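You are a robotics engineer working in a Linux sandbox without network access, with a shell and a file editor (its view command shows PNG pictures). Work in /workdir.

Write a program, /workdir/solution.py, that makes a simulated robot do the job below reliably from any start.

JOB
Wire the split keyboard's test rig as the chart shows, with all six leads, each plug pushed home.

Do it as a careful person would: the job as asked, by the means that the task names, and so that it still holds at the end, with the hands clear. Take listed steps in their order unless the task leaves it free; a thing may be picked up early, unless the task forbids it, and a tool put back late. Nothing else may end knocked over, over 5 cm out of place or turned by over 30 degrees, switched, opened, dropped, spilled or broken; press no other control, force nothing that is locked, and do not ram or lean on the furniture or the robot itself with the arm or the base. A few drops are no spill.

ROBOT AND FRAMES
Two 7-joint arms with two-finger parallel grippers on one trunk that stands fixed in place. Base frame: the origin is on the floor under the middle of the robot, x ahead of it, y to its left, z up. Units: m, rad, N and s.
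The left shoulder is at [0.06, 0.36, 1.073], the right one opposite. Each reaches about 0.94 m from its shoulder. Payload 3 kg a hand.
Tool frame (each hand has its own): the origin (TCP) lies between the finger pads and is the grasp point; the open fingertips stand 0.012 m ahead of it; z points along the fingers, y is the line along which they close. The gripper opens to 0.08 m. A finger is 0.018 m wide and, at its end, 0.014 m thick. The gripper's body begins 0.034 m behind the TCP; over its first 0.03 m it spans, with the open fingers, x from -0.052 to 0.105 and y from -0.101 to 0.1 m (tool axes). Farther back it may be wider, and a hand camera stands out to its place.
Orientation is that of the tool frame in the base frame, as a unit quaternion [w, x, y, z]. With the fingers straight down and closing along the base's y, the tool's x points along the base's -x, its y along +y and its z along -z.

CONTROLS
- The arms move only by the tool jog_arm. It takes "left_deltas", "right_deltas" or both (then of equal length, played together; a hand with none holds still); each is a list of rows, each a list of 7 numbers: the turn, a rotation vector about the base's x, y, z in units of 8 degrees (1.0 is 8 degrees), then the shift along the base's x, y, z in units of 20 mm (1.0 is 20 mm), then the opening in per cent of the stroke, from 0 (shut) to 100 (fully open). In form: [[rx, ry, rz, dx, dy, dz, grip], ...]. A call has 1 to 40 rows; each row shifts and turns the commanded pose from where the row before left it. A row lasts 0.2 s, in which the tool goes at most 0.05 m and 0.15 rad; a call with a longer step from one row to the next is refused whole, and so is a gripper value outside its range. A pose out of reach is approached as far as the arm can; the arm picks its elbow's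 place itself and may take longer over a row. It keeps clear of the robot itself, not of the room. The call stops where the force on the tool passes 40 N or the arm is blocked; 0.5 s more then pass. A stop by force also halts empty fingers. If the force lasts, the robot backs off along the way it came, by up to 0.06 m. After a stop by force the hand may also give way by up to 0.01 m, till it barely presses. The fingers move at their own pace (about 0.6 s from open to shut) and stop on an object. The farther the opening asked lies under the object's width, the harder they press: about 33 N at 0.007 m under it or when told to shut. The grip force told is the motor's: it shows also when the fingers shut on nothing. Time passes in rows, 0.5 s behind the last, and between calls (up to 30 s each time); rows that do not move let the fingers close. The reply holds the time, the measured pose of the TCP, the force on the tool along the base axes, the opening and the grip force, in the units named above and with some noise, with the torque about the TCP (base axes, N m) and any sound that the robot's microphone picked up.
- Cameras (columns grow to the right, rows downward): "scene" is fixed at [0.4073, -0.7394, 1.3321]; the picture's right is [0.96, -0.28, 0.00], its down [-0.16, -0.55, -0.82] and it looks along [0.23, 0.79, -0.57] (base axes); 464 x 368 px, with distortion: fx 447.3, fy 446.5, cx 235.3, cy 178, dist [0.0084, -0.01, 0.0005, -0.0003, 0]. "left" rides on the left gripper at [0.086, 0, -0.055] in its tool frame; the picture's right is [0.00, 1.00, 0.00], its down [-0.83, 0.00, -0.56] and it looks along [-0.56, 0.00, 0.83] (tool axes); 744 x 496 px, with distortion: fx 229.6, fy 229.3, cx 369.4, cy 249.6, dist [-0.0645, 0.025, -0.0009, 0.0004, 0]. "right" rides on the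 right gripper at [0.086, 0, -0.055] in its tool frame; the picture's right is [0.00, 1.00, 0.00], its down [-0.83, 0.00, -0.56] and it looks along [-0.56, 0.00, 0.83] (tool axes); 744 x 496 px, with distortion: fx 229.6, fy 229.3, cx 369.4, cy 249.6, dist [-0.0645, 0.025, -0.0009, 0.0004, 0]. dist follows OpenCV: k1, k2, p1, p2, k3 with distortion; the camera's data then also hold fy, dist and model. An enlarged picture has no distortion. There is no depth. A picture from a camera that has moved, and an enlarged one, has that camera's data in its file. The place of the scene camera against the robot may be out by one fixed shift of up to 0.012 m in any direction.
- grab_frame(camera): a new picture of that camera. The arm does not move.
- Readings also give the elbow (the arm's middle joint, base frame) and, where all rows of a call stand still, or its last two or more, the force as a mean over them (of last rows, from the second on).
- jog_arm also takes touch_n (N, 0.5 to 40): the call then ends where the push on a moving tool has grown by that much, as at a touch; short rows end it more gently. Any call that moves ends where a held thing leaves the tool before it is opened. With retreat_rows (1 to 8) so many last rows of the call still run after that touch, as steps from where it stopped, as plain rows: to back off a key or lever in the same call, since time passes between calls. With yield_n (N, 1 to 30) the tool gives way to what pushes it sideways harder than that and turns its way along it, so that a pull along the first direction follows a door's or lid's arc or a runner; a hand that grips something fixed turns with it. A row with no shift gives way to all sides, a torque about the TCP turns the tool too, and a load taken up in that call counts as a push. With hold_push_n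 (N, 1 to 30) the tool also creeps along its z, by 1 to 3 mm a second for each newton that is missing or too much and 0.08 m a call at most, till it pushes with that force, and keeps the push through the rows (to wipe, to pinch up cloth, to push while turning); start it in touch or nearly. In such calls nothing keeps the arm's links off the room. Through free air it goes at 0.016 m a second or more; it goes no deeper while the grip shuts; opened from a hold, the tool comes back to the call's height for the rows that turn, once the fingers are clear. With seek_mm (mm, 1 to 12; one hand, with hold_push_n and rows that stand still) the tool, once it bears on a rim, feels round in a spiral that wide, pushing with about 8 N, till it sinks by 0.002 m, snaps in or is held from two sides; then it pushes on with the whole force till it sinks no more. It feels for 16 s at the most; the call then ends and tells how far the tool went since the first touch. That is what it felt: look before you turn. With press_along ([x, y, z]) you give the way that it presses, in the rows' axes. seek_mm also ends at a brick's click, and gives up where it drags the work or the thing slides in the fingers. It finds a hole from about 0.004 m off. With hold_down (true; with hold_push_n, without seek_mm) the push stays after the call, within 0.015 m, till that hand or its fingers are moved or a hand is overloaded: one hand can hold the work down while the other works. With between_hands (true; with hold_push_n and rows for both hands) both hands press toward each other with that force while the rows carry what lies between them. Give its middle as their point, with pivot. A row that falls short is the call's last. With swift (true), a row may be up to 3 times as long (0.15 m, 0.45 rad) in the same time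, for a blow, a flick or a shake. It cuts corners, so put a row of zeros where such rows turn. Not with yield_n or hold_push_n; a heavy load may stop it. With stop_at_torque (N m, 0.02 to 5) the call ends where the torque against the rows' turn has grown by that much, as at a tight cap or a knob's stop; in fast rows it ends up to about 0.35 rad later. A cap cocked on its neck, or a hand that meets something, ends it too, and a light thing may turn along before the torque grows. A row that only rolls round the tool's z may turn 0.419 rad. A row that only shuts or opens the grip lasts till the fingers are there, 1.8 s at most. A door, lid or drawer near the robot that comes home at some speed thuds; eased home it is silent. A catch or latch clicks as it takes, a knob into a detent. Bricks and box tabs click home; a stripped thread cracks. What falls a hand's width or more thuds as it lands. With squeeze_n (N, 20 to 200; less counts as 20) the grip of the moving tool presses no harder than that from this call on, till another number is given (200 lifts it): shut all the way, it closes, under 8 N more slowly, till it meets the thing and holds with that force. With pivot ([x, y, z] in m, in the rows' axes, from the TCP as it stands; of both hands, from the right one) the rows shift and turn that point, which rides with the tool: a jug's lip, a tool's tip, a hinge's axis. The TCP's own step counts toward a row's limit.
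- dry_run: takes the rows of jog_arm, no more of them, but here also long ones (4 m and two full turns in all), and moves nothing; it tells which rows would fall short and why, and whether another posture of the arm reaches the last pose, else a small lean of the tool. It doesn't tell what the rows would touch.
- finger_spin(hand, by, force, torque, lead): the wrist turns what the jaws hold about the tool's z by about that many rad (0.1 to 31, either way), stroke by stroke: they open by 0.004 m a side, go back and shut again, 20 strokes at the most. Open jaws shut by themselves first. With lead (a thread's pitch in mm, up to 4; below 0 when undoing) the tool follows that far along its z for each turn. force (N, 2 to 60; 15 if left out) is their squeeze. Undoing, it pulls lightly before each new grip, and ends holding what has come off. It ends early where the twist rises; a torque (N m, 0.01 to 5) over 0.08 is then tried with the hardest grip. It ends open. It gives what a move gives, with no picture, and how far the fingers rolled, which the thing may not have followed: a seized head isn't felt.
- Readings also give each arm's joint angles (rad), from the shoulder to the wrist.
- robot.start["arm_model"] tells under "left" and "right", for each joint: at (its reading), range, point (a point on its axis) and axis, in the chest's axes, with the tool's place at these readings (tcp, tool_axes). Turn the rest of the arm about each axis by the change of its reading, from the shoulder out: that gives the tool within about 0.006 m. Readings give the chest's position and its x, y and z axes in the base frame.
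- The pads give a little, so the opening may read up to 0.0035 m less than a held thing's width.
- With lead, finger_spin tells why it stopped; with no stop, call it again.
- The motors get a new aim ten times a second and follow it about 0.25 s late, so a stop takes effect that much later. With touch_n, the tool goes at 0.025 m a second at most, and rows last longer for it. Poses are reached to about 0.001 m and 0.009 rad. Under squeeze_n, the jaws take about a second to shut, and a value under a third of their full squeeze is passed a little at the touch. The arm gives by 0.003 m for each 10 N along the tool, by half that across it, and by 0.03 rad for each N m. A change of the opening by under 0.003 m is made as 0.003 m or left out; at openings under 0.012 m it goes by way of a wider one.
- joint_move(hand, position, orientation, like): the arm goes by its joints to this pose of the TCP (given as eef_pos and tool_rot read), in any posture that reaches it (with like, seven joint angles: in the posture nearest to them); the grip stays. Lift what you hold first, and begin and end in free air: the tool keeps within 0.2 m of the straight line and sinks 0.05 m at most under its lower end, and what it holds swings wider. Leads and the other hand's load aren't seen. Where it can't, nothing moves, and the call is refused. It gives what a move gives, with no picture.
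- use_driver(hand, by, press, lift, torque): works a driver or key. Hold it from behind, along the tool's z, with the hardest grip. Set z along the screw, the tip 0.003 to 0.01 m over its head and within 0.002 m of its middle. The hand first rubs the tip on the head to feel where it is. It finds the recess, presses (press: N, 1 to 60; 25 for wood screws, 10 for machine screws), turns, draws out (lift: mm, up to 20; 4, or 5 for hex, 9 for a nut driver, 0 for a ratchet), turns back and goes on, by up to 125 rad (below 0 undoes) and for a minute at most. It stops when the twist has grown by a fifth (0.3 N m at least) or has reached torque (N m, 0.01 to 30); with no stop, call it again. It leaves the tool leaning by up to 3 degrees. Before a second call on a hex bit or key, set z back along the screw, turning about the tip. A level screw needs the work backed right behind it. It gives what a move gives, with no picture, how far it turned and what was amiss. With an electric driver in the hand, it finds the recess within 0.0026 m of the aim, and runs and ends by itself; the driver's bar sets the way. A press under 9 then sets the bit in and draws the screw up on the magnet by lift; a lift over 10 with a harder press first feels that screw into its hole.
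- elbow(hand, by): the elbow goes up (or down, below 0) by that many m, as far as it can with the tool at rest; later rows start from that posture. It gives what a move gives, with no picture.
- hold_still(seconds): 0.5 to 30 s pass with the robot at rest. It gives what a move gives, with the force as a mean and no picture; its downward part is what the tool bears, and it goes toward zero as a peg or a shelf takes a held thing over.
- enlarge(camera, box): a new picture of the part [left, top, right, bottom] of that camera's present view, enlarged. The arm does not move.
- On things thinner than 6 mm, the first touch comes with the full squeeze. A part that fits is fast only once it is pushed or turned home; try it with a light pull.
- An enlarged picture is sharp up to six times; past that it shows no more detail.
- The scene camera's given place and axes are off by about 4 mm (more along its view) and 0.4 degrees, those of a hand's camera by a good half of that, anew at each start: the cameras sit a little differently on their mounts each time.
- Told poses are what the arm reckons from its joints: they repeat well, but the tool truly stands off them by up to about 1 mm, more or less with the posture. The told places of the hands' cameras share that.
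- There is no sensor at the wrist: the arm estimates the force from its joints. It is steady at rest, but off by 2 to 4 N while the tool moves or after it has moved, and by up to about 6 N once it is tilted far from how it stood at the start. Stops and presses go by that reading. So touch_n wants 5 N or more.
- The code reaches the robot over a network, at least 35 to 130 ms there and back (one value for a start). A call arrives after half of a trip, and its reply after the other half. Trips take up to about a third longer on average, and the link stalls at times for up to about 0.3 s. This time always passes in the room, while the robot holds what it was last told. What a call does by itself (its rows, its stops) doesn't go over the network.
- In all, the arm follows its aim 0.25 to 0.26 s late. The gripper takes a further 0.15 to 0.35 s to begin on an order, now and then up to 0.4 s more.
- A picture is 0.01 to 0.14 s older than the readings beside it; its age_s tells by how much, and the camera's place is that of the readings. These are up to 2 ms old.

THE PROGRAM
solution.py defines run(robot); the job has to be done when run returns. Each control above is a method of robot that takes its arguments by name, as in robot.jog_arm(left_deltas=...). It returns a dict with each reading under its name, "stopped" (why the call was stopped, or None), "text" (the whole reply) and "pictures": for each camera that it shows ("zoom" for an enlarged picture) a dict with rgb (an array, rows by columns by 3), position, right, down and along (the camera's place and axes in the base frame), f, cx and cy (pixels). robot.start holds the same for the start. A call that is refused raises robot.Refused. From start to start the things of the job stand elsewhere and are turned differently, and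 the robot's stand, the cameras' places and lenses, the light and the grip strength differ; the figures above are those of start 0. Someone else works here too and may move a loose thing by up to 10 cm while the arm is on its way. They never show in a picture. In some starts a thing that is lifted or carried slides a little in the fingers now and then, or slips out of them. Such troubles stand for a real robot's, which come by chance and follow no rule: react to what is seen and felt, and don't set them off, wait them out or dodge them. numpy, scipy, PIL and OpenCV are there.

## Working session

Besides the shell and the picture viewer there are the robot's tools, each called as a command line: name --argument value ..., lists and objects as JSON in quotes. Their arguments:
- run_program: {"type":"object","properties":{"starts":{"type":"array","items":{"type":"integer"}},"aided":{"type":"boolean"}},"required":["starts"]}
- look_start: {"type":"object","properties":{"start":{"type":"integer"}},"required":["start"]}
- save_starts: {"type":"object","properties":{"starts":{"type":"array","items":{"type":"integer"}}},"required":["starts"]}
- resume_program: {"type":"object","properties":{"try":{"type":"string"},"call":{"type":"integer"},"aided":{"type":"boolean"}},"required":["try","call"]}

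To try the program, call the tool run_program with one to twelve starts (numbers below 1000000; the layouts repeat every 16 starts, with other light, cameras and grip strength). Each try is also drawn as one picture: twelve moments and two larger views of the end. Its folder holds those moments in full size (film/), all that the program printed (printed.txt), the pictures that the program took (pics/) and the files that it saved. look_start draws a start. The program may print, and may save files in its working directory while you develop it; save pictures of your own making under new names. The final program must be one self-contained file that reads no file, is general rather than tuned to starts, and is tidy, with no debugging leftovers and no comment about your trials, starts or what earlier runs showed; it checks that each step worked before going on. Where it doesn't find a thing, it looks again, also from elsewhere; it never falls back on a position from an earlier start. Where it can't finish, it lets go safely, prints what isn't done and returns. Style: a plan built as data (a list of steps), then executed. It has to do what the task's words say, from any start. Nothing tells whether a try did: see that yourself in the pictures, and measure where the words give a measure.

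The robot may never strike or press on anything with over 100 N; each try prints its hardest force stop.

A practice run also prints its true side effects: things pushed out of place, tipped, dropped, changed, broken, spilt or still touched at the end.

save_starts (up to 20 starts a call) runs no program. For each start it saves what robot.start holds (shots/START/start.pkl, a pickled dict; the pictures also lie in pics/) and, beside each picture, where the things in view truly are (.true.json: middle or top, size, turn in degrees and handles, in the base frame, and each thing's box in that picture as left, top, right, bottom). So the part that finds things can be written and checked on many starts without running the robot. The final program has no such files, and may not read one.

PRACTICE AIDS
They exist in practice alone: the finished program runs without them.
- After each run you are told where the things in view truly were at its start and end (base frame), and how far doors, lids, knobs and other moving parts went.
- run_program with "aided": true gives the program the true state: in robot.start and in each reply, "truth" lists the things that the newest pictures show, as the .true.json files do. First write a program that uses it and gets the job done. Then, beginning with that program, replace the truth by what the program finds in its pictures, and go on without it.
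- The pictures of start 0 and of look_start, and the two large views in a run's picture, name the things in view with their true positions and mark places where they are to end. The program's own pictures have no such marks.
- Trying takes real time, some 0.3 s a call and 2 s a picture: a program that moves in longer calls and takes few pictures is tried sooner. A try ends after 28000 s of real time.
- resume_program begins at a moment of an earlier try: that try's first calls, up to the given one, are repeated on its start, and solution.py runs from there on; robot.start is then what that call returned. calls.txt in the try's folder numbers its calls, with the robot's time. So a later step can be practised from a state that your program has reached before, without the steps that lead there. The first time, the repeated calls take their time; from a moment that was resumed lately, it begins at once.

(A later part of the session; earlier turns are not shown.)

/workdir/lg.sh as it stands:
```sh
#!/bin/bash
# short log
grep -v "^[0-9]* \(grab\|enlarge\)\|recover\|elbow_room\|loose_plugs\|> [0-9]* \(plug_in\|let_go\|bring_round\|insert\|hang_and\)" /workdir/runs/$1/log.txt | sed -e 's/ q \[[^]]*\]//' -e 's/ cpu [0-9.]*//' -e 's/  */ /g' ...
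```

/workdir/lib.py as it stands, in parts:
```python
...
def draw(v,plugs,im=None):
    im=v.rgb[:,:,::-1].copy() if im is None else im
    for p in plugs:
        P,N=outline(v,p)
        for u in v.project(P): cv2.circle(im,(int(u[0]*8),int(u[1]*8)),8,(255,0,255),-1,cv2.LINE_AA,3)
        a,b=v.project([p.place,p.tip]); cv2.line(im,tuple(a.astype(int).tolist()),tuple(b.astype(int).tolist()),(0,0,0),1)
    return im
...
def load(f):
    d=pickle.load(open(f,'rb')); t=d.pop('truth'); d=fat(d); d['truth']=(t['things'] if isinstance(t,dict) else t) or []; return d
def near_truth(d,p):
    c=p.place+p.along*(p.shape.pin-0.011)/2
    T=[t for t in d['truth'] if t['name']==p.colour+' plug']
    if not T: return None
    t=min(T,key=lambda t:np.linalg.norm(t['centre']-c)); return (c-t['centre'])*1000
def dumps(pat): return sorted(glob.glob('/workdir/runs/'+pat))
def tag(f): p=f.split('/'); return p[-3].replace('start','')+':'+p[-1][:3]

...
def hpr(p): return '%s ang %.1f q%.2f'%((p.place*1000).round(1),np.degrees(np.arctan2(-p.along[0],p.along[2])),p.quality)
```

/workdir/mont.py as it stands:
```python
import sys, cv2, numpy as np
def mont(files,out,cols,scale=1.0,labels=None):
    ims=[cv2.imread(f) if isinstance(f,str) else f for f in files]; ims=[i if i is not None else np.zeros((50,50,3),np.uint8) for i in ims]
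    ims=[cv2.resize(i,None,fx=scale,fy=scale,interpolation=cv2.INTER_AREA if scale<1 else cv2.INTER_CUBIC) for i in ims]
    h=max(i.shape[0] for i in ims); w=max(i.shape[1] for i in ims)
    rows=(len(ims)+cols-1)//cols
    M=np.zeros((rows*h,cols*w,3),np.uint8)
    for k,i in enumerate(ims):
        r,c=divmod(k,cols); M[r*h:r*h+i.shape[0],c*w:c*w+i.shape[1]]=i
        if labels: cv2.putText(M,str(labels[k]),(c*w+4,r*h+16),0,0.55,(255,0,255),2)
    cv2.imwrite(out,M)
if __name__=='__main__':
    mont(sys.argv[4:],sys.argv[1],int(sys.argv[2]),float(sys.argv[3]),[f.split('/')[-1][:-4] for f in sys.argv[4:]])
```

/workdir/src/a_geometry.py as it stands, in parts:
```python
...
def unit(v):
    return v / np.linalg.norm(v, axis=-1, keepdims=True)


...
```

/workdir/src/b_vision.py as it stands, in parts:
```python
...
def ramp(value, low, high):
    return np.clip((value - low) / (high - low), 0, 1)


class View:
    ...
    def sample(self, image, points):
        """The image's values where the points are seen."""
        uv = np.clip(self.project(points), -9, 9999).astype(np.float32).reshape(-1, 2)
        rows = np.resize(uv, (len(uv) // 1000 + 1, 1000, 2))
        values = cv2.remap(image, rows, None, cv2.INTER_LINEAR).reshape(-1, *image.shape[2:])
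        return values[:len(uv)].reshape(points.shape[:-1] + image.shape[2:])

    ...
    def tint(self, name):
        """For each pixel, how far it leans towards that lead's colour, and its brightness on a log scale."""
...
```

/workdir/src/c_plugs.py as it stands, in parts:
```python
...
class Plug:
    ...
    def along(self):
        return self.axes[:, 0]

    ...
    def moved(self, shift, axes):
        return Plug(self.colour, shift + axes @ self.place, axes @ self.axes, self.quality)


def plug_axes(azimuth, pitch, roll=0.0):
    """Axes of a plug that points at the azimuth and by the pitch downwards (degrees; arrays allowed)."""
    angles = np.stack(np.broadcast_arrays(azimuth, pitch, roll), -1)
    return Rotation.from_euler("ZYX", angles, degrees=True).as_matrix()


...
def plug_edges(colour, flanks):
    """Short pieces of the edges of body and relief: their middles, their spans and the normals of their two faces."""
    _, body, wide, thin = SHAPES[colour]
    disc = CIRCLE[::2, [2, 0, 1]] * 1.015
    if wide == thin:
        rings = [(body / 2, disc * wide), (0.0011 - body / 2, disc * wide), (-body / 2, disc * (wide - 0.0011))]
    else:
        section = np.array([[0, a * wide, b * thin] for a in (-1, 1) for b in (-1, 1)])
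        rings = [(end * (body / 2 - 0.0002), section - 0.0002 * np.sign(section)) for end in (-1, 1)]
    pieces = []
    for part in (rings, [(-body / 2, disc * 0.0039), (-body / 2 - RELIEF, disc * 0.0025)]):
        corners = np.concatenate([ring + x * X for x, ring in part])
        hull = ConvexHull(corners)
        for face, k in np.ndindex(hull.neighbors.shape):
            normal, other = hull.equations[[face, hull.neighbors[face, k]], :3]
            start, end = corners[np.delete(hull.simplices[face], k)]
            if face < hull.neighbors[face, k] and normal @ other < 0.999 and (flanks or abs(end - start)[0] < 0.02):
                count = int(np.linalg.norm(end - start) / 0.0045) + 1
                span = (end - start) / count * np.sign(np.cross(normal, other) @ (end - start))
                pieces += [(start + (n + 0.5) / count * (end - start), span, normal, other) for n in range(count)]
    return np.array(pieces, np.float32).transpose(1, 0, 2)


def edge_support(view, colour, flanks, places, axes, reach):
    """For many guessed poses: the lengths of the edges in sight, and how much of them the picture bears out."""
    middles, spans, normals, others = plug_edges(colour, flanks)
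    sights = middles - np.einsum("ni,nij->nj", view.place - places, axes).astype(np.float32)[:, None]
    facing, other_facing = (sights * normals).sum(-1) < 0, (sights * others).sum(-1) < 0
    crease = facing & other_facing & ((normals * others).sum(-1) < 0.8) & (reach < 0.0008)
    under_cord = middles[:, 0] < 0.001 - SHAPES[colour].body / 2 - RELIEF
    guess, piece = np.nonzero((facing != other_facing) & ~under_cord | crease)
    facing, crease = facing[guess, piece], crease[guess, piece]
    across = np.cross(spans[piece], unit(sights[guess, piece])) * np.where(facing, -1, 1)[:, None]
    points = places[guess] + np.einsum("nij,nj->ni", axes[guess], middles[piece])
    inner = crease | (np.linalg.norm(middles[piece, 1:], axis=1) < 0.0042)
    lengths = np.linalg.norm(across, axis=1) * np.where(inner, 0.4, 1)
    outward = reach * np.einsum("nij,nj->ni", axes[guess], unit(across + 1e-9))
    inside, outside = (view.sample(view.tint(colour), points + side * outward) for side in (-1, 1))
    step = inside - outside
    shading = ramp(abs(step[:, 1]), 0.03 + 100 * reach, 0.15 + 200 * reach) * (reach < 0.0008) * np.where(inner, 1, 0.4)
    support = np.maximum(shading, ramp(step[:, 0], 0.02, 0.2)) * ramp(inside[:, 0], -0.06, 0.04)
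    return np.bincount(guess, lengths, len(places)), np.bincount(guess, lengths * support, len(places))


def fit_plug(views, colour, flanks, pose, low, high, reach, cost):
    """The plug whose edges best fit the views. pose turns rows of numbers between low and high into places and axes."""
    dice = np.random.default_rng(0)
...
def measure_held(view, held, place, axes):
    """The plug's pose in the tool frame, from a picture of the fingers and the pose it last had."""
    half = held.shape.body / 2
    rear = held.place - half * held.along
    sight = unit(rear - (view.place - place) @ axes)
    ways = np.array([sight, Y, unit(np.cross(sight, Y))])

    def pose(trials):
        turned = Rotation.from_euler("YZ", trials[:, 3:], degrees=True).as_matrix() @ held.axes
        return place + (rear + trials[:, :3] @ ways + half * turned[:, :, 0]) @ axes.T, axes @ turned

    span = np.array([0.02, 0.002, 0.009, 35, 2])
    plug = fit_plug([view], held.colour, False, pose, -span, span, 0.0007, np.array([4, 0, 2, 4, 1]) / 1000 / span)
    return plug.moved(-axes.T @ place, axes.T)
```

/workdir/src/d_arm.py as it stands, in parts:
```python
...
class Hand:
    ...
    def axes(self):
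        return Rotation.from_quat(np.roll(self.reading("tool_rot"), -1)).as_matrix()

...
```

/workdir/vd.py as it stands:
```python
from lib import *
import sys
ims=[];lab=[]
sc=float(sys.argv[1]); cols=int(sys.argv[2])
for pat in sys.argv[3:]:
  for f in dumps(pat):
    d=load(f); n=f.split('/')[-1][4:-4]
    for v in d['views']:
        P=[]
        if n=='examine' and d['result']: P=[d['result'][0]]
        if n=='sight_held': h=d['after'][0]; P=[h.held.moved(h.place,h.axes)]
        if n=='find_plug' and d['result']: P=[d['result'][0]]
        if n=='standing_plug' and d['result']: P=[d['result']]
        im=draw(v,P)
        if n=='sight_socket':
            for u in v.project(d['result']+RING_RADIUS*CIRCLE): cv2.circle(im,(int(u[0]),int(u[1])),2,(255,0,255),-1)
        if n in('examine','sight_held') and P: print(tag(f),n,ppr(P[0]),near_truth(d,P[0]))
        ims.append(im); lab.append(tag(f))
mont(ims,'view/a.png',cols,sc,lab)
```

```bash
cd /workdir; ./lg.sh 010_start34 56 75 220; echo; ./lg.sh 010_start44 52 70 220; echo; ./lg.sh 010_start33 130 141 220; echo;  ./lg.sh 010_start35 158 169 220
```

```text
56 t100 joint l 0 [0.5228, 0.1513, 1.1597] z [-0.17 0. -0.99] gap 0.0105 F [-2.1, -0.9, -1.4] 
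57 t104 joint l 0 [0.5225, 0.1516, 1.1389] z [ 0.89 0. -0.45] gap 0.0105 F [3.5, 0.7, -3.0] 
58 t109 jog_a l 22 [0.6475, 0.0868, 0.8902] z [ 0.89 0. -0.46] gap 0.0105 F [2.5, 1.2, -1.5] 
59 t111 jog_a l 11 [0.7894, 0.0141, 0.8347] z [ 0.89 -0. -0.45] gap 0.0105 F [2.8, 0.4, -1.1] 
 > 61 sight_held [left held([-5.6922 -0.0158 12.7343] ang 67.5 q0.80)] -> None
 > 62 sight_socket [left held([-5.6922 -0.0158 12.7343] ang 67.5 q0.80) tester POWER L] -> [0.8326 0.014 0.7793]
63 t116 jog_a l 8 [0.8237, 0.0138, 0.8147] z [ 0.92 -0. -0.38] gap 0.0105 F [2.1, 0.2, -1.3] 
64 t133 jog_a l 3 [0.8284, 0.0137, 0.8053] z [ 0.93 0. -0.37] gap 0.0105 F [6.8, 1.4, 6.8] went: [0.0055, -0.0001, -0.0039]
65 t135 jog_a l 8 [0.8287, 0.0137, 0.805] z [ 0.93 0. -0.36] gap 0.0105 F [-0.6, 6.4, 29.6] 
66 t137 jog_a l 5 [0.8256, 0.013, 0.8106] z [ 0.93 -0.01 -0.38] gap 0.0105 F [2.8, 0.6, -2.0] 
 !! insert the left arm fell short: None
 !! plug_in the left arm fell short: None
67 t139 jog_a l 9 [0.7016, 0.0135, 0.8512] z [ 0.92 -0.01 -0.38] gap 0.0105 F [2.3, 0.2, -2.6] 
68 t144 joint l 0 [0.7009, 0.0126, 0.8493] z [-0.38 0. -0.93] gap 0.0105 F [-1.8, 0.5, 0.5] 
69 t145 jog_a l 4 [0.7003, 0.0147, 0.784] z [-0.39 -0. -0.92] gap 0.0105 F [-0.4, 0.4, -1.5] 
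70 t146 jog_a l 9 [0.7001, 0.0145, 0.781] z [-0.39 -0. -0.92] gap 0.0105 F [-2.9, -0.8, -0.9] 
71 t148 jog_a l 1 [0.7001, 0.0145, 0.7809] z [-0.39 -0. -0.92] gap 0.0205 F [-3.0, -0.9, -0.9] 
72 t148 jog_a l 4 [0.7005, 0.0155, 0.7846] z [-0.39 -0. -0.92] gap 0.0205 F [-2.1, 0.9, -0.8] 
 > 72 lay_down [left red] -> None
73 t150 jog_a l 1 [0.7005, 0.0155, 0.7846] z [-0.39 -0. -0.92] gap 0.0305 F [-2.2, 0.8, -0.6] 
74 t150 jog_a l 4 [0.7011, 0.0151, 0.789] z [-0.39 -0. -0.92] gap 0.0305 F [-2.9, 0.2, 0.8] 
== 74 plug_in [. red tester POWER L]
75 t156 jog_a l 23 [0.6326, 0.013, 0.9089] z [-0.17 -0.01 -0.98] gap 0.0799 F [0.1, 2.1, -0.3] 

52 t97 joint r 0 [0.4577, 0.0388, 1.1403] z [ 0.89 -0. -0.45] gap 0.0106 F [-0.3, -1.1, -0.7] 
53 t102 jog_a r 22 [0.586, -0.0177, 0.8894] z [ 0.89 0. -0.45] gap 0.0106 F [-3.0, -0.4, 0.5] 
54 t105 jog_a r 12 [0.7395, -0.0852, 0.8347] z [ 0.89 0. -0.45] gap 0.0106 F [-1.7, 0.4, 0.9] 
 > 56 sight_held [right held([-2.8513 -0.4045 10.5937] ang 64.0 q0.83)] -> None
 > 57 sight_socket [right held([-2.8513 -0.4045 10.5937] ang 64.0 q0.83) tester POWER L] -> [ 0.7824 -0.0859 0.7797]
58 t110 jog_a r 8 [0.7743, -0.0863, 0.8119] z [ 0.9 -0. -0.44] gap 0.0106 F [-0.2, -1.3, 0.5] 
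59 t121 jog_a r 3 [0.7759, -0.087, 0.8049] z [ 0.9 0. -0.43] gap 0.0106 F [-2.0, -0.1, 0.1] STOP: sank went: [0.0017, -0.0009, -0.0035]
60 t123 jog_a r 8 [0.7791, -0.087, 0.7995] z [ 0.91 0. -0.41] gap 0.011 F [-2.9, -1.9, 28.4] 
61 t125 jog_a r 5 [0.7762, -0.0877, 0.8126] z [ 0.9 -0. -0.43] gap 0.011 F [-3.2, -0.2, 0.1] 
 !! insert the right arm fell short: None
 !! plug_in the right arm fell short: None
62 t128 jog_a r 9 [0.6509, -0.087, 0.8509] z [ 0.9 -0. -0.43] gap 0.011 F [-2.6, -0.5, 1.1] 
63 t133 joint r 0 [0.6507, -0.0876, 0.8493] z [-0.42 0. -0.91] gap 0.011 F [-0.2, -2.9, 0.8] 
64 t134 jog_a r 4 [0.651, -0.0881, 0.7844] z [-0.42 0. -0.91] gap 0.011 F [-2.0, -2.6, -0.4] 
65 t136 jog_a r 9 [0.6522, -0.0877, 0.7749] z [-0.41 0. -0.91] gap 0.011 F [0.4, -2.1, 1.5] STOP: touch
66 t138 jog_a r 1 [0.6521, -0.0878, 0.7749] z [-0.41 -0. -0.91] gap 0.0209 F [1.1, -2.1, 2.5] 
67 t139 jog_a r 5 [0.6656, -0.0872, 0.8385] z [-0.42 -0. -0.91] gap 0.0209 F [-0.3, -3.8, -0.8] 
 > 67 lay_down [right red] -> None
== 67 plug_in [. red tester POWER L]
68 t145 joint r 0 [0.5813, -0.0873, 0.9099] z [-0.17 0. -0.98] gap 0.0209 F [1.3, -2.2, 0.3] 
69 t146 jog_a r 1 [0.5814, -0.0873, 0.9099] z [-0.17 0. -0.98] gap 0.0802 F [1.5, -2.2, 0.3] 

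130 t239 joint l 0 [0.5205, -0.0577, 1.1407] z [ 0.89 -0. -0.45] gap 0.0108 F [4.0, 1.0, -1.6] 
131 t244 jog_a l 22 [0.6475, 0.0005, 0.89] z [ 0.89 0. -0.46] gap 0.0108 F [3.9, 0.3, -0.6] 
132 t247 jog_a l 11 [0.7892, 0.0672, 0.8348] z [ 0.89 0. -0.45] gap 0.0108 F [2.8, 1.3, -0.7] 
 > 134 sight_held [left held([-1.0666 -0.0288 10.0964] ang 63.3 q0.77)] -> None
 > 135 sight_socket [left held([-1.0666 -0.0288 10.0964] ang 63.3 q0.77) tester POWER R] -> [0.8334 0.0666 0.78 ]
136 t251 jog_a l 8 [0.825, 0.0662, 0.8107] z [ 0.89 0. -0.45] gap 0.0108 F [1.7, 1.0, -0.9] 
137 t269 jog_a l 3 [0.8263, 0.0659, 0.8039] z [ 0.9 -0.03 -0.44] gap 0.0111 F [7.6, -1.6, 2.3] went: [0.0016, 0.0002, -0.0038]
138 t271 jog_a l 8 [0.8258, 0.0659, 0.799] z [ 0.9 -0.03 -0.43] gap 0.0111 F [-1.2, 4.1, 30.0] heard: snap
139 t273 jog_a l 1 [0.8257, 0.066, 0.7989] z [ 0.9 -0.03 -0.43] gap 0.0211 F [4.2, 1.5, -1.1] 
140 t276 jog_a l 11 [0.6791, 0.0675, 0.9002] z [ 0.89 -0.03 -0.45] gap 0.0211 F [3.5, 1.3, 0.3] 
== 140 plug_in [. red right POWER]
141 t278 jog_a l 8 [0.6416, -0.0497, 0.9102] z [-0. 0. -1.] gap 0.08 F [-0.7, 0.4, 1.2] 

158 t296 jog_a r 10 [0.7453, -0.1096, 0.8354] z [ 0.95 0. -0.3 ] gap 0.015 F [-0.1, -0.6, 0.9] 
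 > 160 sight_held [right held([-1.9658 0.4024 15.9866] ang 54.5 q0.67)] -> None
 > 161 sight_socket [right held([-1.9658 0.4024 15.9866] ang 54.5 q0.67) tester USB] -> [ 0.7901 -0.1087 0.7808]
162 t300 jog_a r 8 [0.7788, -0.1075, 0.817] z [ 0.81 -0. -0.58] gap 0.015 F [-0.5, 0.1, 1.7] 
163 t311 jog_a r 3 [0.781, -0.098, 0.8089] z [ 0.81 -0. -0.59] gap 0.015 F [-8.8, 0.0, 8.4] went: [0.0019, 0.01, 0.0]
164 t314 jog_a r 8 [0.7847, -0.0978, 0.8068] z [ 0.82 -0. -0.57] gap 0.015 F [-3.6, -0.4, 29.7] 
165 t315 jog_a r 5 [0.784, -0.0997, 0.8176] z [ 0.81 -0.01 -0.58] gap 0.015 F [-0.4, 1.1, 0.6] 
 !! insert the right arm fell short: None
 !! plug_in the right arm fell short: None
166 t317 jog_a r 7 [0.6999, -0.1001, 0.851] z [ 0.81 -0.01 -0.58] gap 0.015 F [0.9, 1.0, 1.5] 
167 t322 joint r 0 [0.7006, -0.1002, 0.8508] z [-0.42 0. -0.91] gap 0.015 F [-0.9, 1.4, -0.5] 
168 t323 jog_a r 4 [0.7018, -0.0997, 0.7891] z [-0.42 0. -0.91] gap 0.015 F [-0.4, 1.4, 0.5] STOP: the force on the tool passed its limit at 40 N (the readings are from after the stop)
 !! lay_down the right arm fell short: stopped in row 4 (right hand): the force on the tool passed its limit at 40 N (the readings are from after the stop)
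 > 168 lay_down [right held([-1.9658 0.4024 15.9866] ang 54.5 q0.67) white] -> None
169 t324 jog_a r 1 [0.7015, -0.0998, 0.7891] z [-0.42 0. -0.91] gap 0.0251 F [-0.6, 1.1, 0.4] 
```

```bash
cd /workdir; sed -n 62,68p runs/010_start34/calls.txt | cut -c1-500; python - <<'P'
from lib import *
for f in dumps('010_start34/dump/06*')+dumps('010_start44/dump/05*'):
    d=load(f); print(f); print(d['args'][0].readings['text'][:900]) if hasattr(d['args'][0],'readings') else 0
P
```

```text
62 100.1 s enlarge
63 103.6 s joint_move
64 103.6 s enlarge
65 108.6 s jog_arm
66 108.7 s enlarge
67 111.4 s jog_arm
68 111.5 s enlarge
/workdir/runs/010_start34/dump/061_sight_held.pkl
time_s: 111.4
left_eef_pos: [0.7894, 0.0141, 0.8347]
left_tool_rot: [0.002, 0.851, -0.001, 0.525]
left_wrist_force: [2.8, 0.4, -1.1]
left_ft_torque: [-0.04, -0.16, -0.18]
left_finger_gap: 0.0105
left_grasp_force: 35.5
left_joint angles: [0.463, 0.951, -0.003, 1.382, -2.098, 0.471, -0.77]
left_elbow: [0.3329, 0.224, 1.1899]
right_eef_pos: [0.3698, -0.4995, 0.9697]
right_tool_rot: [0.352, -0.352, 0.855, 0.145]
right_wrist_force: [-0.3, 0.9, 0.6]
right_ft_torque: [0.03, -0.27, 0.02]
right_finger_gap: 0.0799
right_grasp_force: 0.0
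right_joint angles: [-0.368, -0.49, -0.367, 2.908, 0.876, 0.836, -2.136]
right_elbow: [-0.0261, -0.3579, 1.3879]
left joints allow a turn about the tool's z of: [3.142, -3.665]
chest position: [-0.0002, 0.0002, 1.0729]
chest axes: [[1.0, 0.0, 0.0001], [0.0, 1.0, 0.0], [-0.0001, 0.0, 1.0]]
/workdir/runs/010_start34/dump/062_sight_socket.pkl
time_s: 112.6
left_eef_pos: [0.7893, 0.0143, 0.8345]
left_tool_rot: [0.001, 0.852, 0.0, 0.524]
left_wrist_force: [3.1, 1.0, -1.4]
left_mean force: [3.14, 0.91, -1.4]
left_ft_torque: [-0.05, -0.14, -0.23]
left_finger_gap: 0.0105
left_grasp_force: 35.1
left_joint angles: [0.463, 0.949, -0.003, 1.384, -2.096, 0.471, -0.771]
left_elbow: [0.3329, 0.224, 1.1899]
right_eef_pos: [0.3699, -0.4994, 0.9696]
right_tool_rot: [0.352, -0.352, 0.855, 0.145]
right_wrist_force: [-0.2, 1.0, 0.6]
right_mean force: [-0.22, 1.0, 0.59]
right_ft_torque: [0.0, -0.24, 0.04]
right_finger_gap: 0.0799
right_grasp_force: 0.1
right_joint angles: [-0.368, -0.49, -0.367, 2.908, 0.876, 0.836, -2.136]
right_elbow: [-0.0261, -0.3579, 1.3879]
chest position: [-0.0001, 0.0002, 1.0729]
chest axes: [[1.0, 0.0, 0.0], [0.0, 1.0, 0.0], [0.0, 0.0, 1.0]]
/workdir/runs/010_start44/dump/050_free_spot.pkl
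/workdir/runs/010_start44/dump/056_sight_held.pkl
time_s: 105.2
left_eef_pos: [0.3698, 0.4999, 0.9699]
left_tool_rot: [0.354, 0.355, 0.853, -0.146]
left_wrist_force: [-1.5, -1.6, -1.4]
left_ft_torque: [-0.07, 0.01, -0.01]
left_finger_gap: 0.0802
left_grasp_force: 0.0
left_joint angles: [-0.456, -0.471, -0.283, 2.897, 0.916, 0.876, -2.173]
left_elbow: [-0.0149, 0.3492, 1.3909]
right_eef_pos: [0.7395, -0.0852, 0.8347]
right_tool_rot: [-0.001, 0.853, 0.002, 0.523]
right_wrist_force: [-1.7, 0.4, 0.9]
right_ft_torque: [-0.04, -0.04, -0.17]
right_finger_gap: 0.0106
right_grasp_force: 25.9
right_joint angles: [0.661, 0.782, -0.286, 1.689, -2.353, 0.419, -0.346]
right_elbow: [0.295, -0.207, 1.2411]
right joints allow a turn about the tool's z of: [3.491, -4.363]
chest position: [0.0001, 0.0001, 1.0729]
chest axes: [[1.0, 0.0, 0.0], [0.0, 1.0, 0.0], [0.0, 0.0, 1.0]]
/workdir/runs/010_start44/dump/057_sight_socket.pkl
time_s: 106.5
left_eef_pos: [0.3698, 0.4999, 0.9699]
left_tool_rot: [0.354, 0.355, 0.853, -0.146]
left_wrist_force: [-1.5, -1.6, -1.4]
left_mean force: [-1.52, -1.64, -1.39]
left_ft_torque: [-0.06, 0.02, 0.0]
left_finger_gap: 0.0802
left_grasp_force: 0.1
left_joint angles: [-0.456, -0.471, -0.283, 2.897, 0.916, 0.876, -2.173]
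left_elbow: [-0.0149, 0.3492, 1.3909]
right_eef_pos: [0.7395, -0.0854, 0.8351]
right_tool_rot: [-0.001, 0.853, 0.002, 0.523]
right_wrist_force: [-1.7, 0.6, 0.9]
right_mean force: [-1.76, 0.58, 0.81]
right_ft_torque: [-0.06, -0.07, -0.19]
right_finger_gap: 0.0106
right_grasp_force: 26.1
right_joint angles: [0.661, 0.782, -0.288, 1.689, -2.351, 0.419, -0.347]
right_elbow: [0.294, -0.2069, 1.2419]
chest position: [0.0001, 0.0001, 1.0729]
chest axes: [[1.0, 0.0, 0.0], [0.0, 1.0, 0.0], [0.0, 0.0, 1.0]]
```

```bash
cd /workdir; python - <<'P'
import cv2
from mont import mont
fs=[('34',n) for n in (63,64,65,66)]+[('44',n) for n in (58,59,60,61)]
ims=[cv2.imread(f'runs/010_start{s}/obs/{n:03d}.jpg')[::-1,::-1] for s,n in fs]
print(ims[0].shape)
mont(ims,'view/a.png',4,0.6,[f'{s}:{n}' for s,n in fs])
P
```

```text
(500, 744, 3)
```

View /workdir/view/a.png

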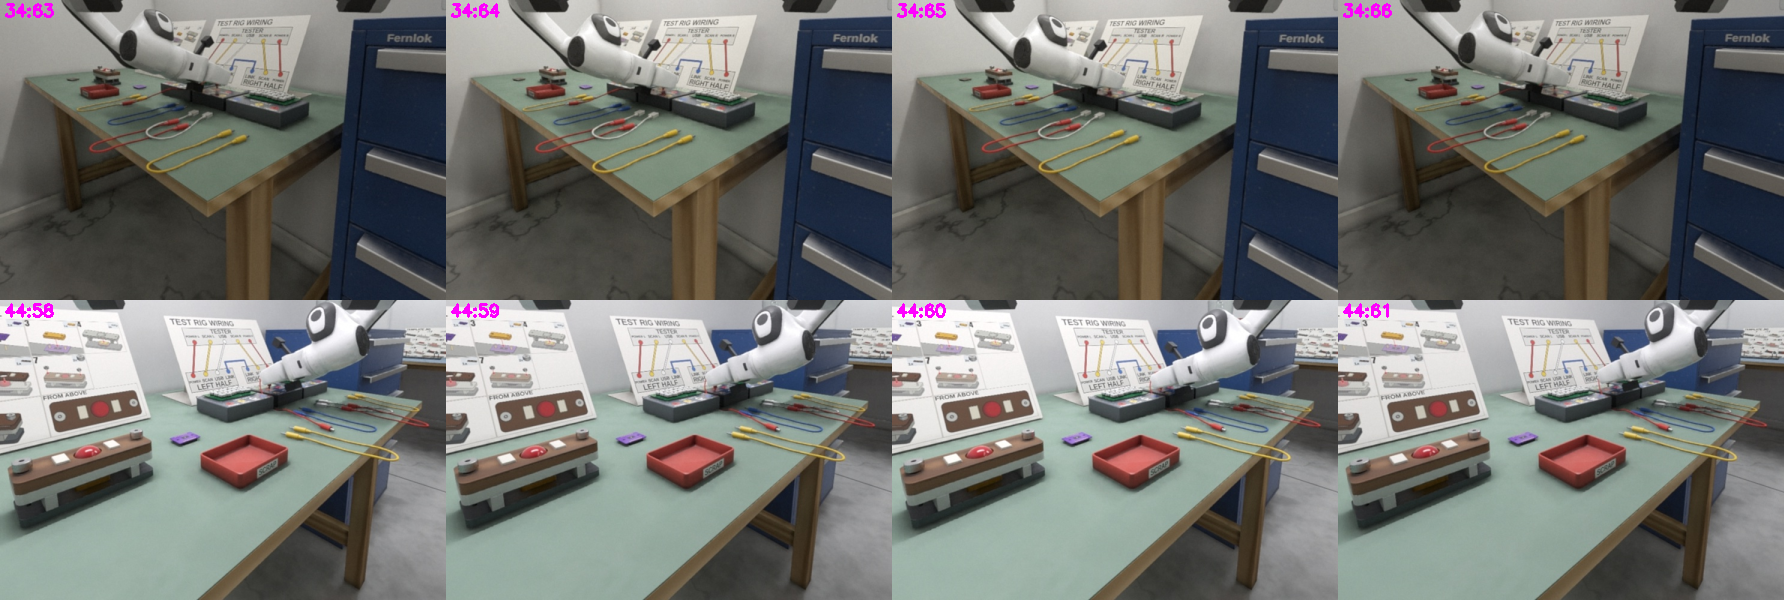

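```bash
cd /workdir; python vd.py 0.8 4 '010_start34/dump/061*' '010_start44/dump/056*' '010_start33/dump/134*' '010_start35/dump/056*' '010_start34/dump/062*' '010_start44/dump/057*' '010_start33/dump/135*' '010_start35/dump/057*'
```

```text
010_34:061 sight_held red (0.7981 0.0143 0.8237) az -176 pitch 85.7 roll 4 q 0.80 [-0.8275  0.2928 -0.3275]
010_44:056 sight_held red (0.7476 -0.0850 0.8278) az 160 pitch 88.9 roll -20 q 0.83 [-1.336   0.0313  1.7536]
010_33:134 sight_held red (0.7976 0.0675 0.8292) az 96 pitch 89.9 roll -85 q 0.77 [-0.3555  0.4819  3.2171]
010_35:056 sight_held red (0.7949 -0.0867 0.8323) az -179 pitch 87.2 roll 1 q 0.81 [-1.0232  1.2866  3.3462]
```

View /workdir/view/a.png

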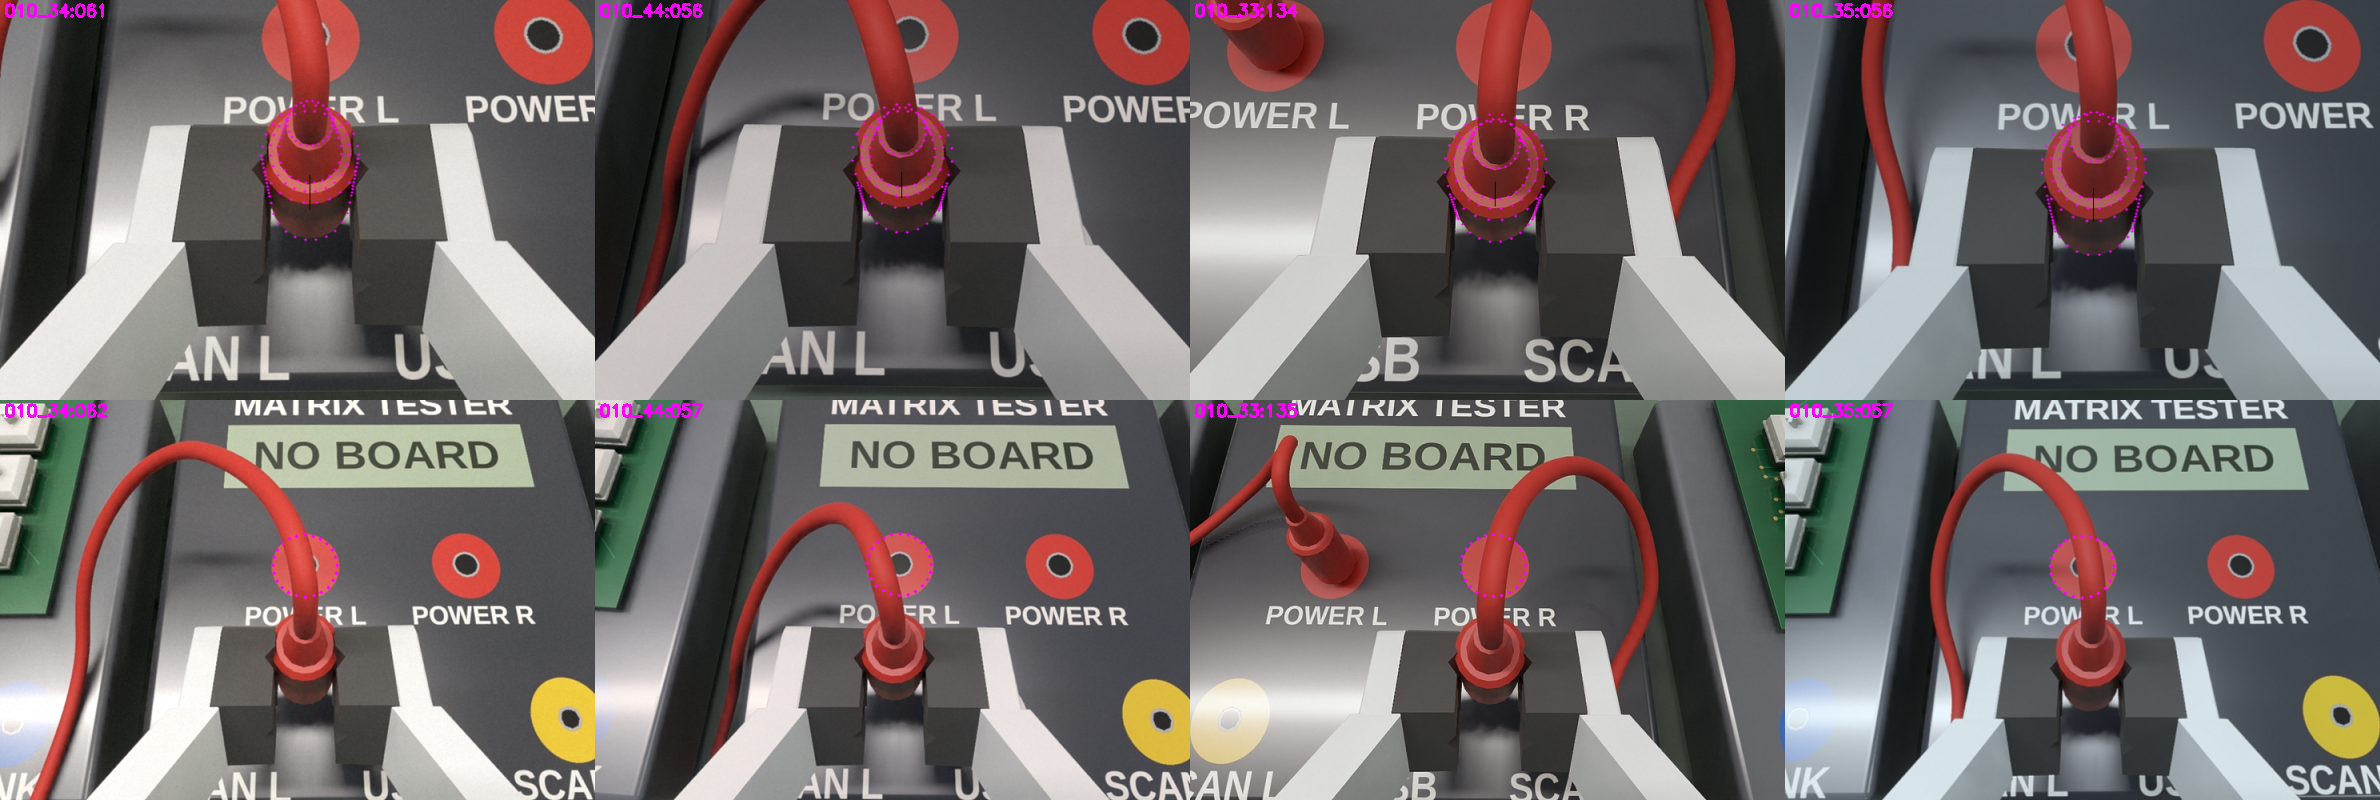

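```bash
cd /workdir; python - <<'P'
from lib import *
ims=[];lab=[]
for f in dumps('0[01][09]_*/dump/*sight_held*'):
    d=load(f); h=d['args'][0]
    if h.held is None or h.held.colour!='white' or not d['views']: continue
    a=d['after'][0]; p=a.held.moved(a.place,a.axes)
    print(tag(f),'was',hpr(h.held),'now',hpr(a.held),'gap',h.gap,near_truth(d,p))
    ims.append(d['views'][0].rgb[:,:,::-1].copy()); lab.append(tag(f))
mont(ims,'view/a.png',3,0.8,lab)
P
```

```text
009_19:138 was [-1.1 -0.  16.1] ang 71.4 q0.00 now [ 2.4  0.3 16.5] ang 51.5 q0.68 gap 0.0152 [ 4.0301 -0.0662  0.2969]
010_34:307 was [-3.8  0.  10.6] ang 72.1 q0.00 now [-2.6 -0.7 16.8] ang 52.9 q0.64 gap 0.0151 [ 5.6587 -0.0421  0.6996]
010_34:339 was [-3.5 -0.  12.2] ang 72.4 q0.00 now [-2.4 -0.4 15. ] ang 54.4 q0.73 gap 0.0151 [2.8348 0.5735 0.172 ]
010_34:346 was [-2.4 -0.4 15. ] ang 54.4 q0.73 now [-4.2  0.1 10.3] ang 79.4 q0.78 gap 0.0151 [-0.5748  0.2512 -0.396 ]
010_35:160 was [-4.2 -0.  11.8] ang 71.9 q0.00 now [-2.   0.4 16. ] ang 54.5 q0.67 gap 0.015 [ 3.5143  0.9222 -1.1129]
010_35:194 was [-3.5 -0.  13.1] ang 71.9 q0.00 now [-4.6  0.4 12.5] ang 71.0 q0.79 gap 0.015 [ 0.4123 -0.4238 -0.9003]
010_44:247 was [-4.  -0.  11.4] ang 71.9 q0.00 now [-2.4 -0.2 14.7] ang 54.6 q0.75 gap 0.0152 [ 2.908  -0.3342  0.3939]
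```

View /workdir/view/a.png

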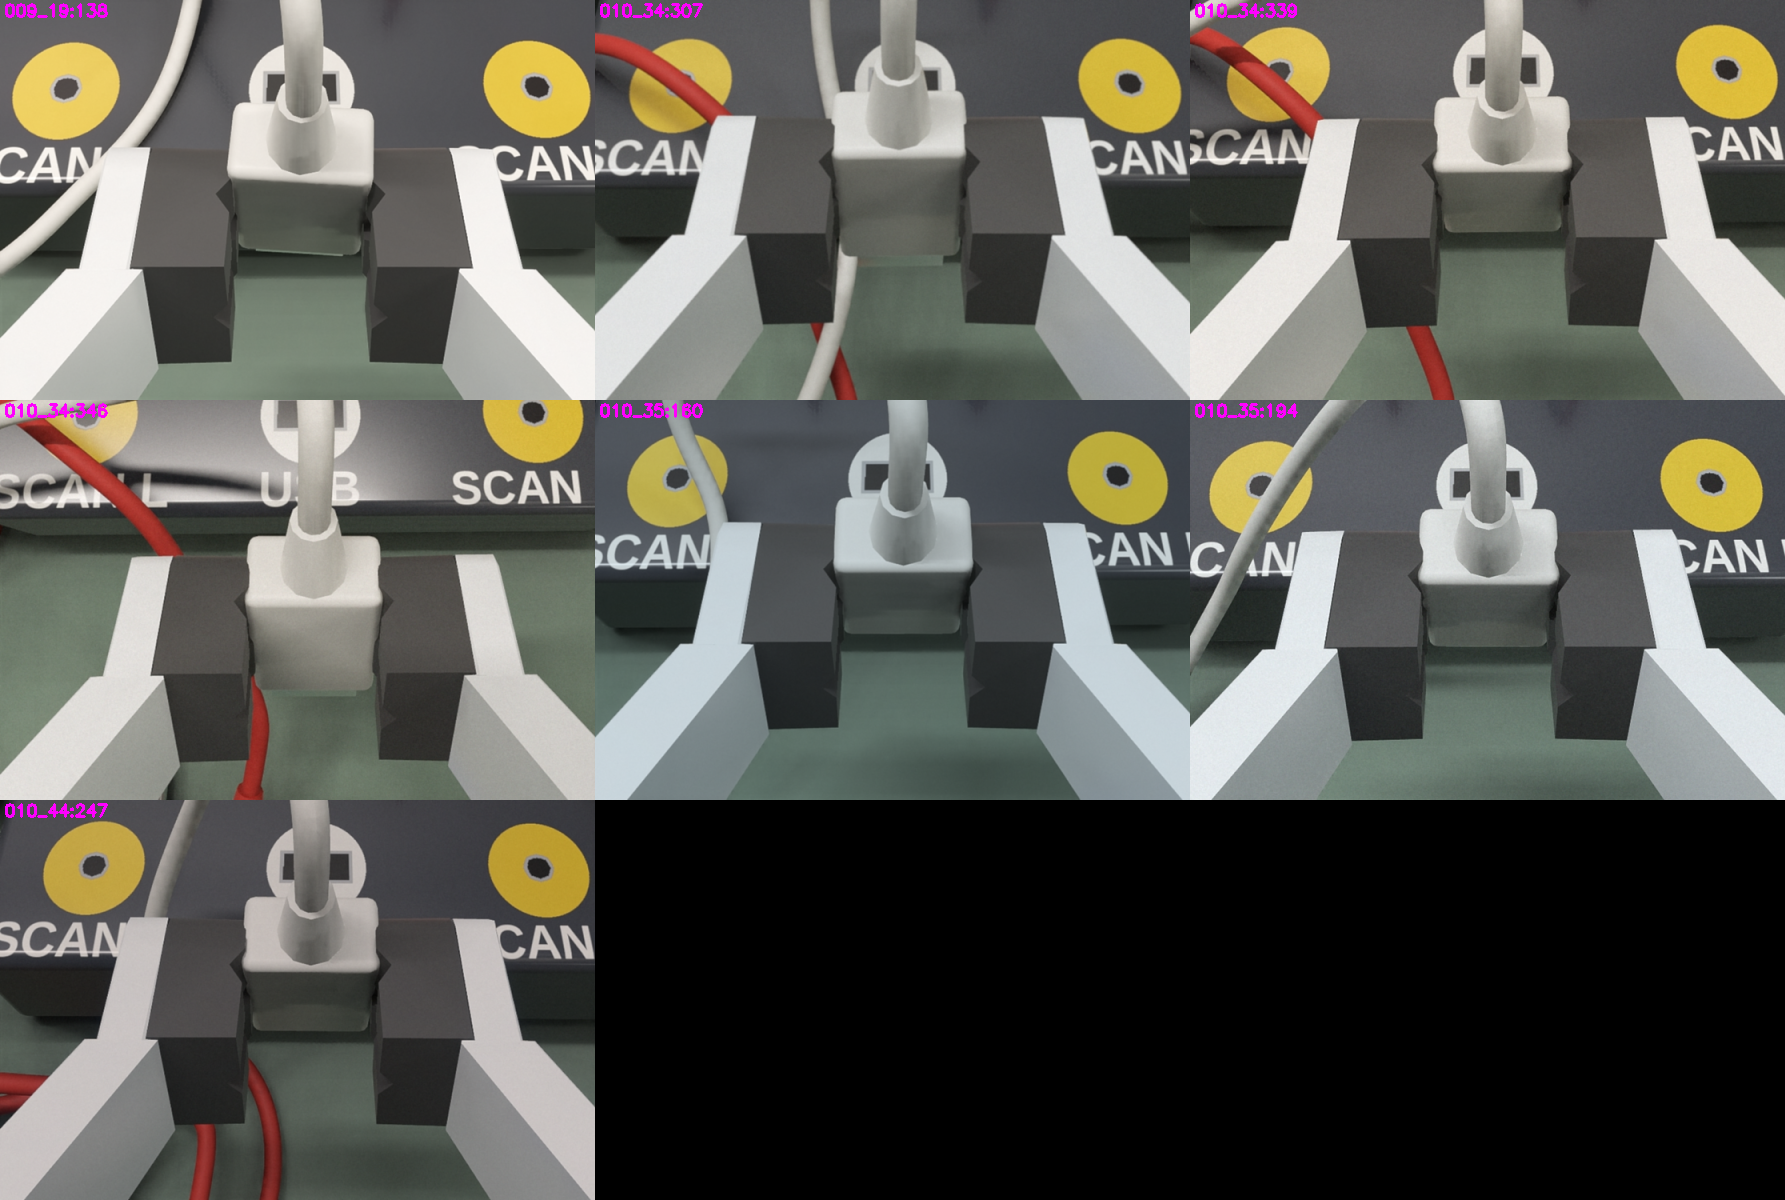

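```bash
cd /workdir; cp -r src old/src_010; python - <<'P'
import re
s=open('src/c_plugs.py').read()
s=s.replace("""    shading = ramp(abs(step[:, 1]), 0.03 + 100 * reach, 0.15 + 200 * reach) * (reach < 0.0008) * np.where(inner, 1, 0.4)
    support = np.maximum(shading, ramp(step[:, 0], 0.02, 0.2)) * ramp(inside[:, 0], -0.06, 0.04)
""","""    shading = ramp(abs(step[:, 1]), 0.03 + 100 * reach, 0.15 + 200 * reach) * (reach < 0.0008)
    if colour == "white" and not flanks:    # between the fingers its shaded side takes on the colour of the mat
        support = shading * (crease | (step[:, 1] > 0))
    else:
        support = np.maximum(shading * np.where(inner, 1, 0.4), ramp(step[:, 0], 0.02, 0.2))
        support *= ramp(inside[:, 0], -0.06, 0.04)
""")
s=s.replace("""    inner = crease | (np.linalg.norm(middles[piece, 1:], axis=1) < 0.0042)
    lengths = np.linalg.norm(across, axis=1) * np.where(inner, 0.4, 1)
""","""    relief = np.linalg.norm(middles[piece, 1:], axis=1) < 0.0042
    inner = crease | relief
    lengths = np.linalg.norm(across, axis=1) * np.where(relief if colour == "white" and not flanks else inner, 0.4, 1)
""")
s=s.replace("""        turned = Rotation.from_euler("YZ", trials[:, 3:], degrees=True).as_matrix() @ held.axes
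""","""        turned = Rotation.from_euler("YZ", trials[:, 3:5], degrees=True).as_matrix() @ held.axes \\
            @ plug_axes(0, 0, trials[:, 5])
""")
s=s.replace("""    span = np.array([0.02, 0.002, 0.009, 35, 2])
    plug = fit_plug([view], held.colour, False, pose, -span, span, 0.0007, np.array([4, 0, 2, 4, 1]) / 1000 / span)
""","""    span = np.array([0.02, 0.002, 0.009, 35, 2, 1e-6 if held.is_round else 7])
    plug = fit_plug([view], held.colour, False, pose, -span, span, 0.0007, np.array([4, 0, 2, 4, 1, 1]) / 1000 / span)
""")
open('src/c_plugs.py','w').write(s)
P
cat > t16.py <<'P'
from lib import *
import sys
ims=[];lab=[]
for f in dumps('0[01][09]_*/dump/*sight_held*'):
    d=load(f); h=d['args'][0]
    if h.held is None or h.held.colour not in sys.argv[1:] or not d['views']: continue
    v=d['views'][0]; t0=time.time()
    q=measure_held(v,h.held,h.place,h.axes); p=q.moved(h.place,h.axes)
    e=near_truth(d,p)
    print(tag(f),h.held.colour,'was',hpr(h.held),'now',hpr(q),'roll %.1f'%np.degrees(np.arcsin(q.axes[1,2])),None if e is None else e.round(1),'%.1fs'%(time.time()-t0))
    ims.append(draw(v,[p])[:350,150:594]); lab.append(tag(f))
mont(ims,'view/a.png',4,0.9,lab)
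P
python t16.py white
```

```text
009_19:138 white was [-1.1 -0.  16.1] ang 71.4 q0.00 now [ 2.6  0.5 10.4] ang 70.1 q0.82 roll -3.0 [-1.4 -0.2  2.6] 0.6s
010_34:307 white was [-3.8  0.  10.6] ang 72.1 q0.00 now [ 3.2 -1.6 11.7] ang 52.6 q0.69 roll 0.7 [2.7 0.9 7.9] 0.5s
010_34:339 white was [-3.5 -0.  12.2] ang 72.4 q0.00 now [-2.7 -0.4 10.1] ang 71.9 q0.84 roll 0.0 [-1.6  0.6  1.4] 0.5s
010_34:346 white was [-2.4 -0.4 15. ] ang 54.4 q0.73 now [-4.1 -0.1 18.4] ang 49.4 q0.75 roll 0.0 [ 5.6  0.5 -4.8] 0.5s
010_35:160 white was [-4.2 -0.  11.8] ang 71.9 q0.00 now [0.2 0.4 9.4] ang 71.7 q0.79 roll 0.1 [-1.7  1.   2.7] 0.5s
010_35:194 white was [-3.5 -0.  13.1] ang 71.9 q0.00 now [-3.5  0.  11.5] ang 70.2 q0.83 roll -0.2 [-0.3 -0.4  0.8] 0.5s
010_44:247 white was [-4.  -0.  11.4] ang 71.9 q0.00 now [-3.5  0.3 10.8] ang 71.6 q0.83 roll -0.2 [-0.9 -0.3  0.5] 0.5s
```

View /workdir/view/a.png

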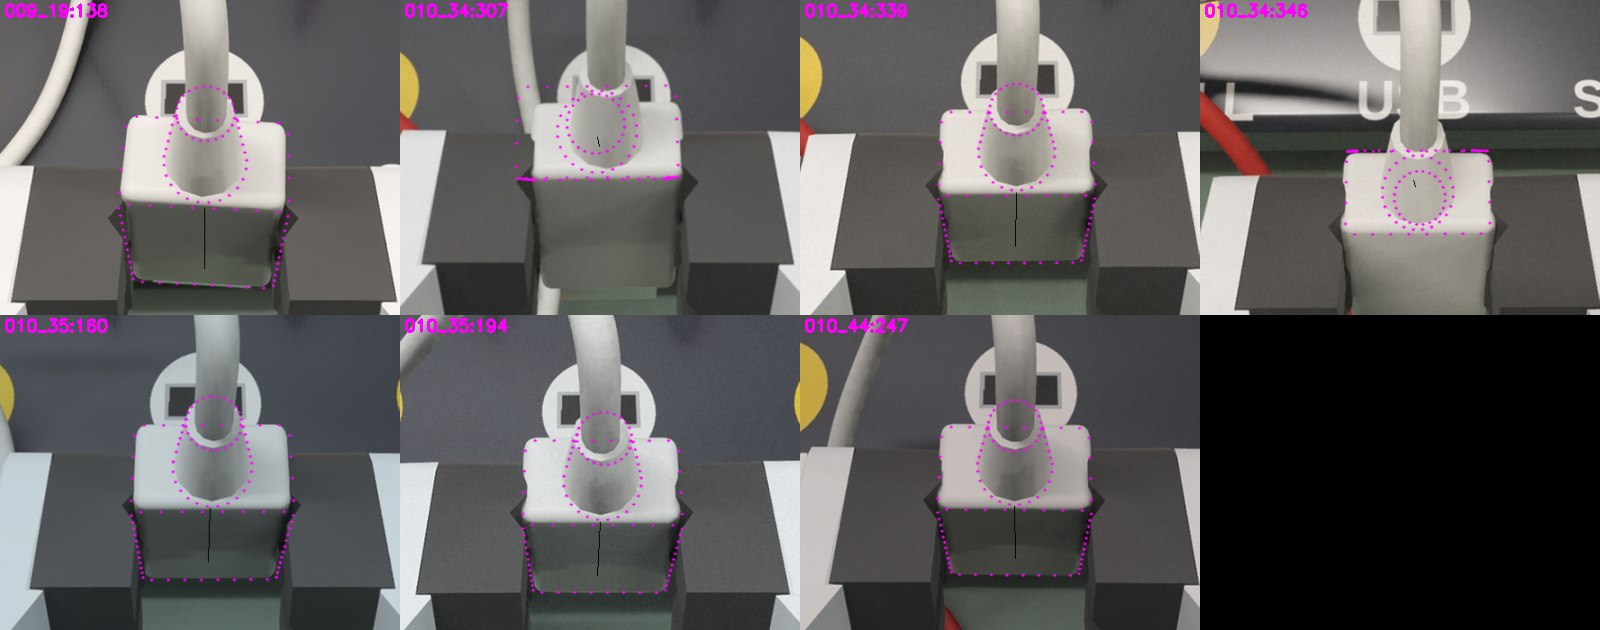

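```bash
cd /workdir; python - <<'P'
s=open('src/c_plugs.py').read()
a=s.index("    relief = np.linalg.norm(middles"); b=s.index("    return np.bincount(guess, lengths, len(places))")
s=s[:a]+'''    gripped_box = colour == "white" and not flanks    # its shaded side takes on the colour of the mat
    faint = (np.linalg.norm(middles[piece, 1:], axis=1) < 0.0042) | (crease & (not gripped_box))
    lengths = np.linalg.norm(across, axis=1) * np.where(faint, 0.4, 1)
    outward = reach * np.einsum("nij,nj->ni", axes[guess], unit(across + 1e-9))
    inside, outside = (view.sample(view.tint(colour), points + side * outward) for side in (-1, 1))
    step = inside - outside
    shading = ramp(abs(step[:, 1]), 0.03 + 100 * reach, 0.15 + 200 * reach) * (reach < 0.0008)
    support = np.maximum(shading * np.where(faint | gripped_box, 1, 0.4), ramp(step[:, 0], 0.02, 0.2))
    if not gripped_box:
        support *= ramp(inside[:, 0], -0.06, 0.04)
'''+s[b:]
s=s.replace("""    plug = fit_plug([view], held.colour, False, pose, -span, span, 0.0007, np.array([4, 0, 2, 4, 1, 1]) / 1000 / span)
""","""    low, high = -span, span.copy()
    if not held.is_round:    # seen end-on, a box fits any picture of its rear
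        high[3] = np.degrees(np.arccos(held.along[2])) - 62
    plug = fit_plug([view], held.colour, False, pose, low, high, 0.0007, np.array([4, 0, 2, 4, 1, 1]) / 1000 / span)
""")
s=s.replace("section - 0.0002 * np.sign(section))","section - 0.0002 * np.sign(section) * Z)")
open('src/c_plugs.py','w').write(s)
P
python t16.py white
```

```text
009_19:138 white was [-1.1 -0.  16.1] ang 71.4 q0.00 now [ 0.9  0.4 11.9] ang 72.2 q0.87 roll -2.4 [-0.4 -0.1  0.4] 0.6s
010_34:307 white was [-3.8  0.  10.6] ang 72.1 q0.00 now [-6.  -0.6 10.3] ang 83.2 q0.72 roll 0.8 [-0.9 -0.1 -0.5] 0.4s
010_34:339 white was [-3.5 -0.  12.2] ang 72.4 q0.00 now [-5.5 -0.5 12.4] ang 72.3 q0.91 roll 0.4 [-0.2  0.6 -2. ] 0.5s
010_34:346 white was [-2.4 -0.4 15. ] ang 54.4 q0.73 now [-4.8  0.1 10.7] ang 79.5 q0.85 roll 0.7 [-0.6  0.3 -0.9] 0.5s
010_35:160 white was [-4.2 -0.  11.8] ang 71.9 q0.00 now [-3.6  0.4 12.3] ang 72.7 q0.84 roll 1.0 [-0.1  1.1 -1.8] 0.5s
010_35:194 white was [-3.5 -0.  13.1] ang 71.9 q0.00 now [-7.3 -0.1 14.6] ang 72.0 q0.91 roll -0.0 [ 1.4 -0.3 -3.8] 0.5s
010_44:247 white was [-4.  -0.  11.4] ang 71.9 q0.00 now [-5.9  0.4 12.7] ang 72.5 q0.91 roll -0.4 [ 0.1 -0.3 -2.3] 0.4s
```

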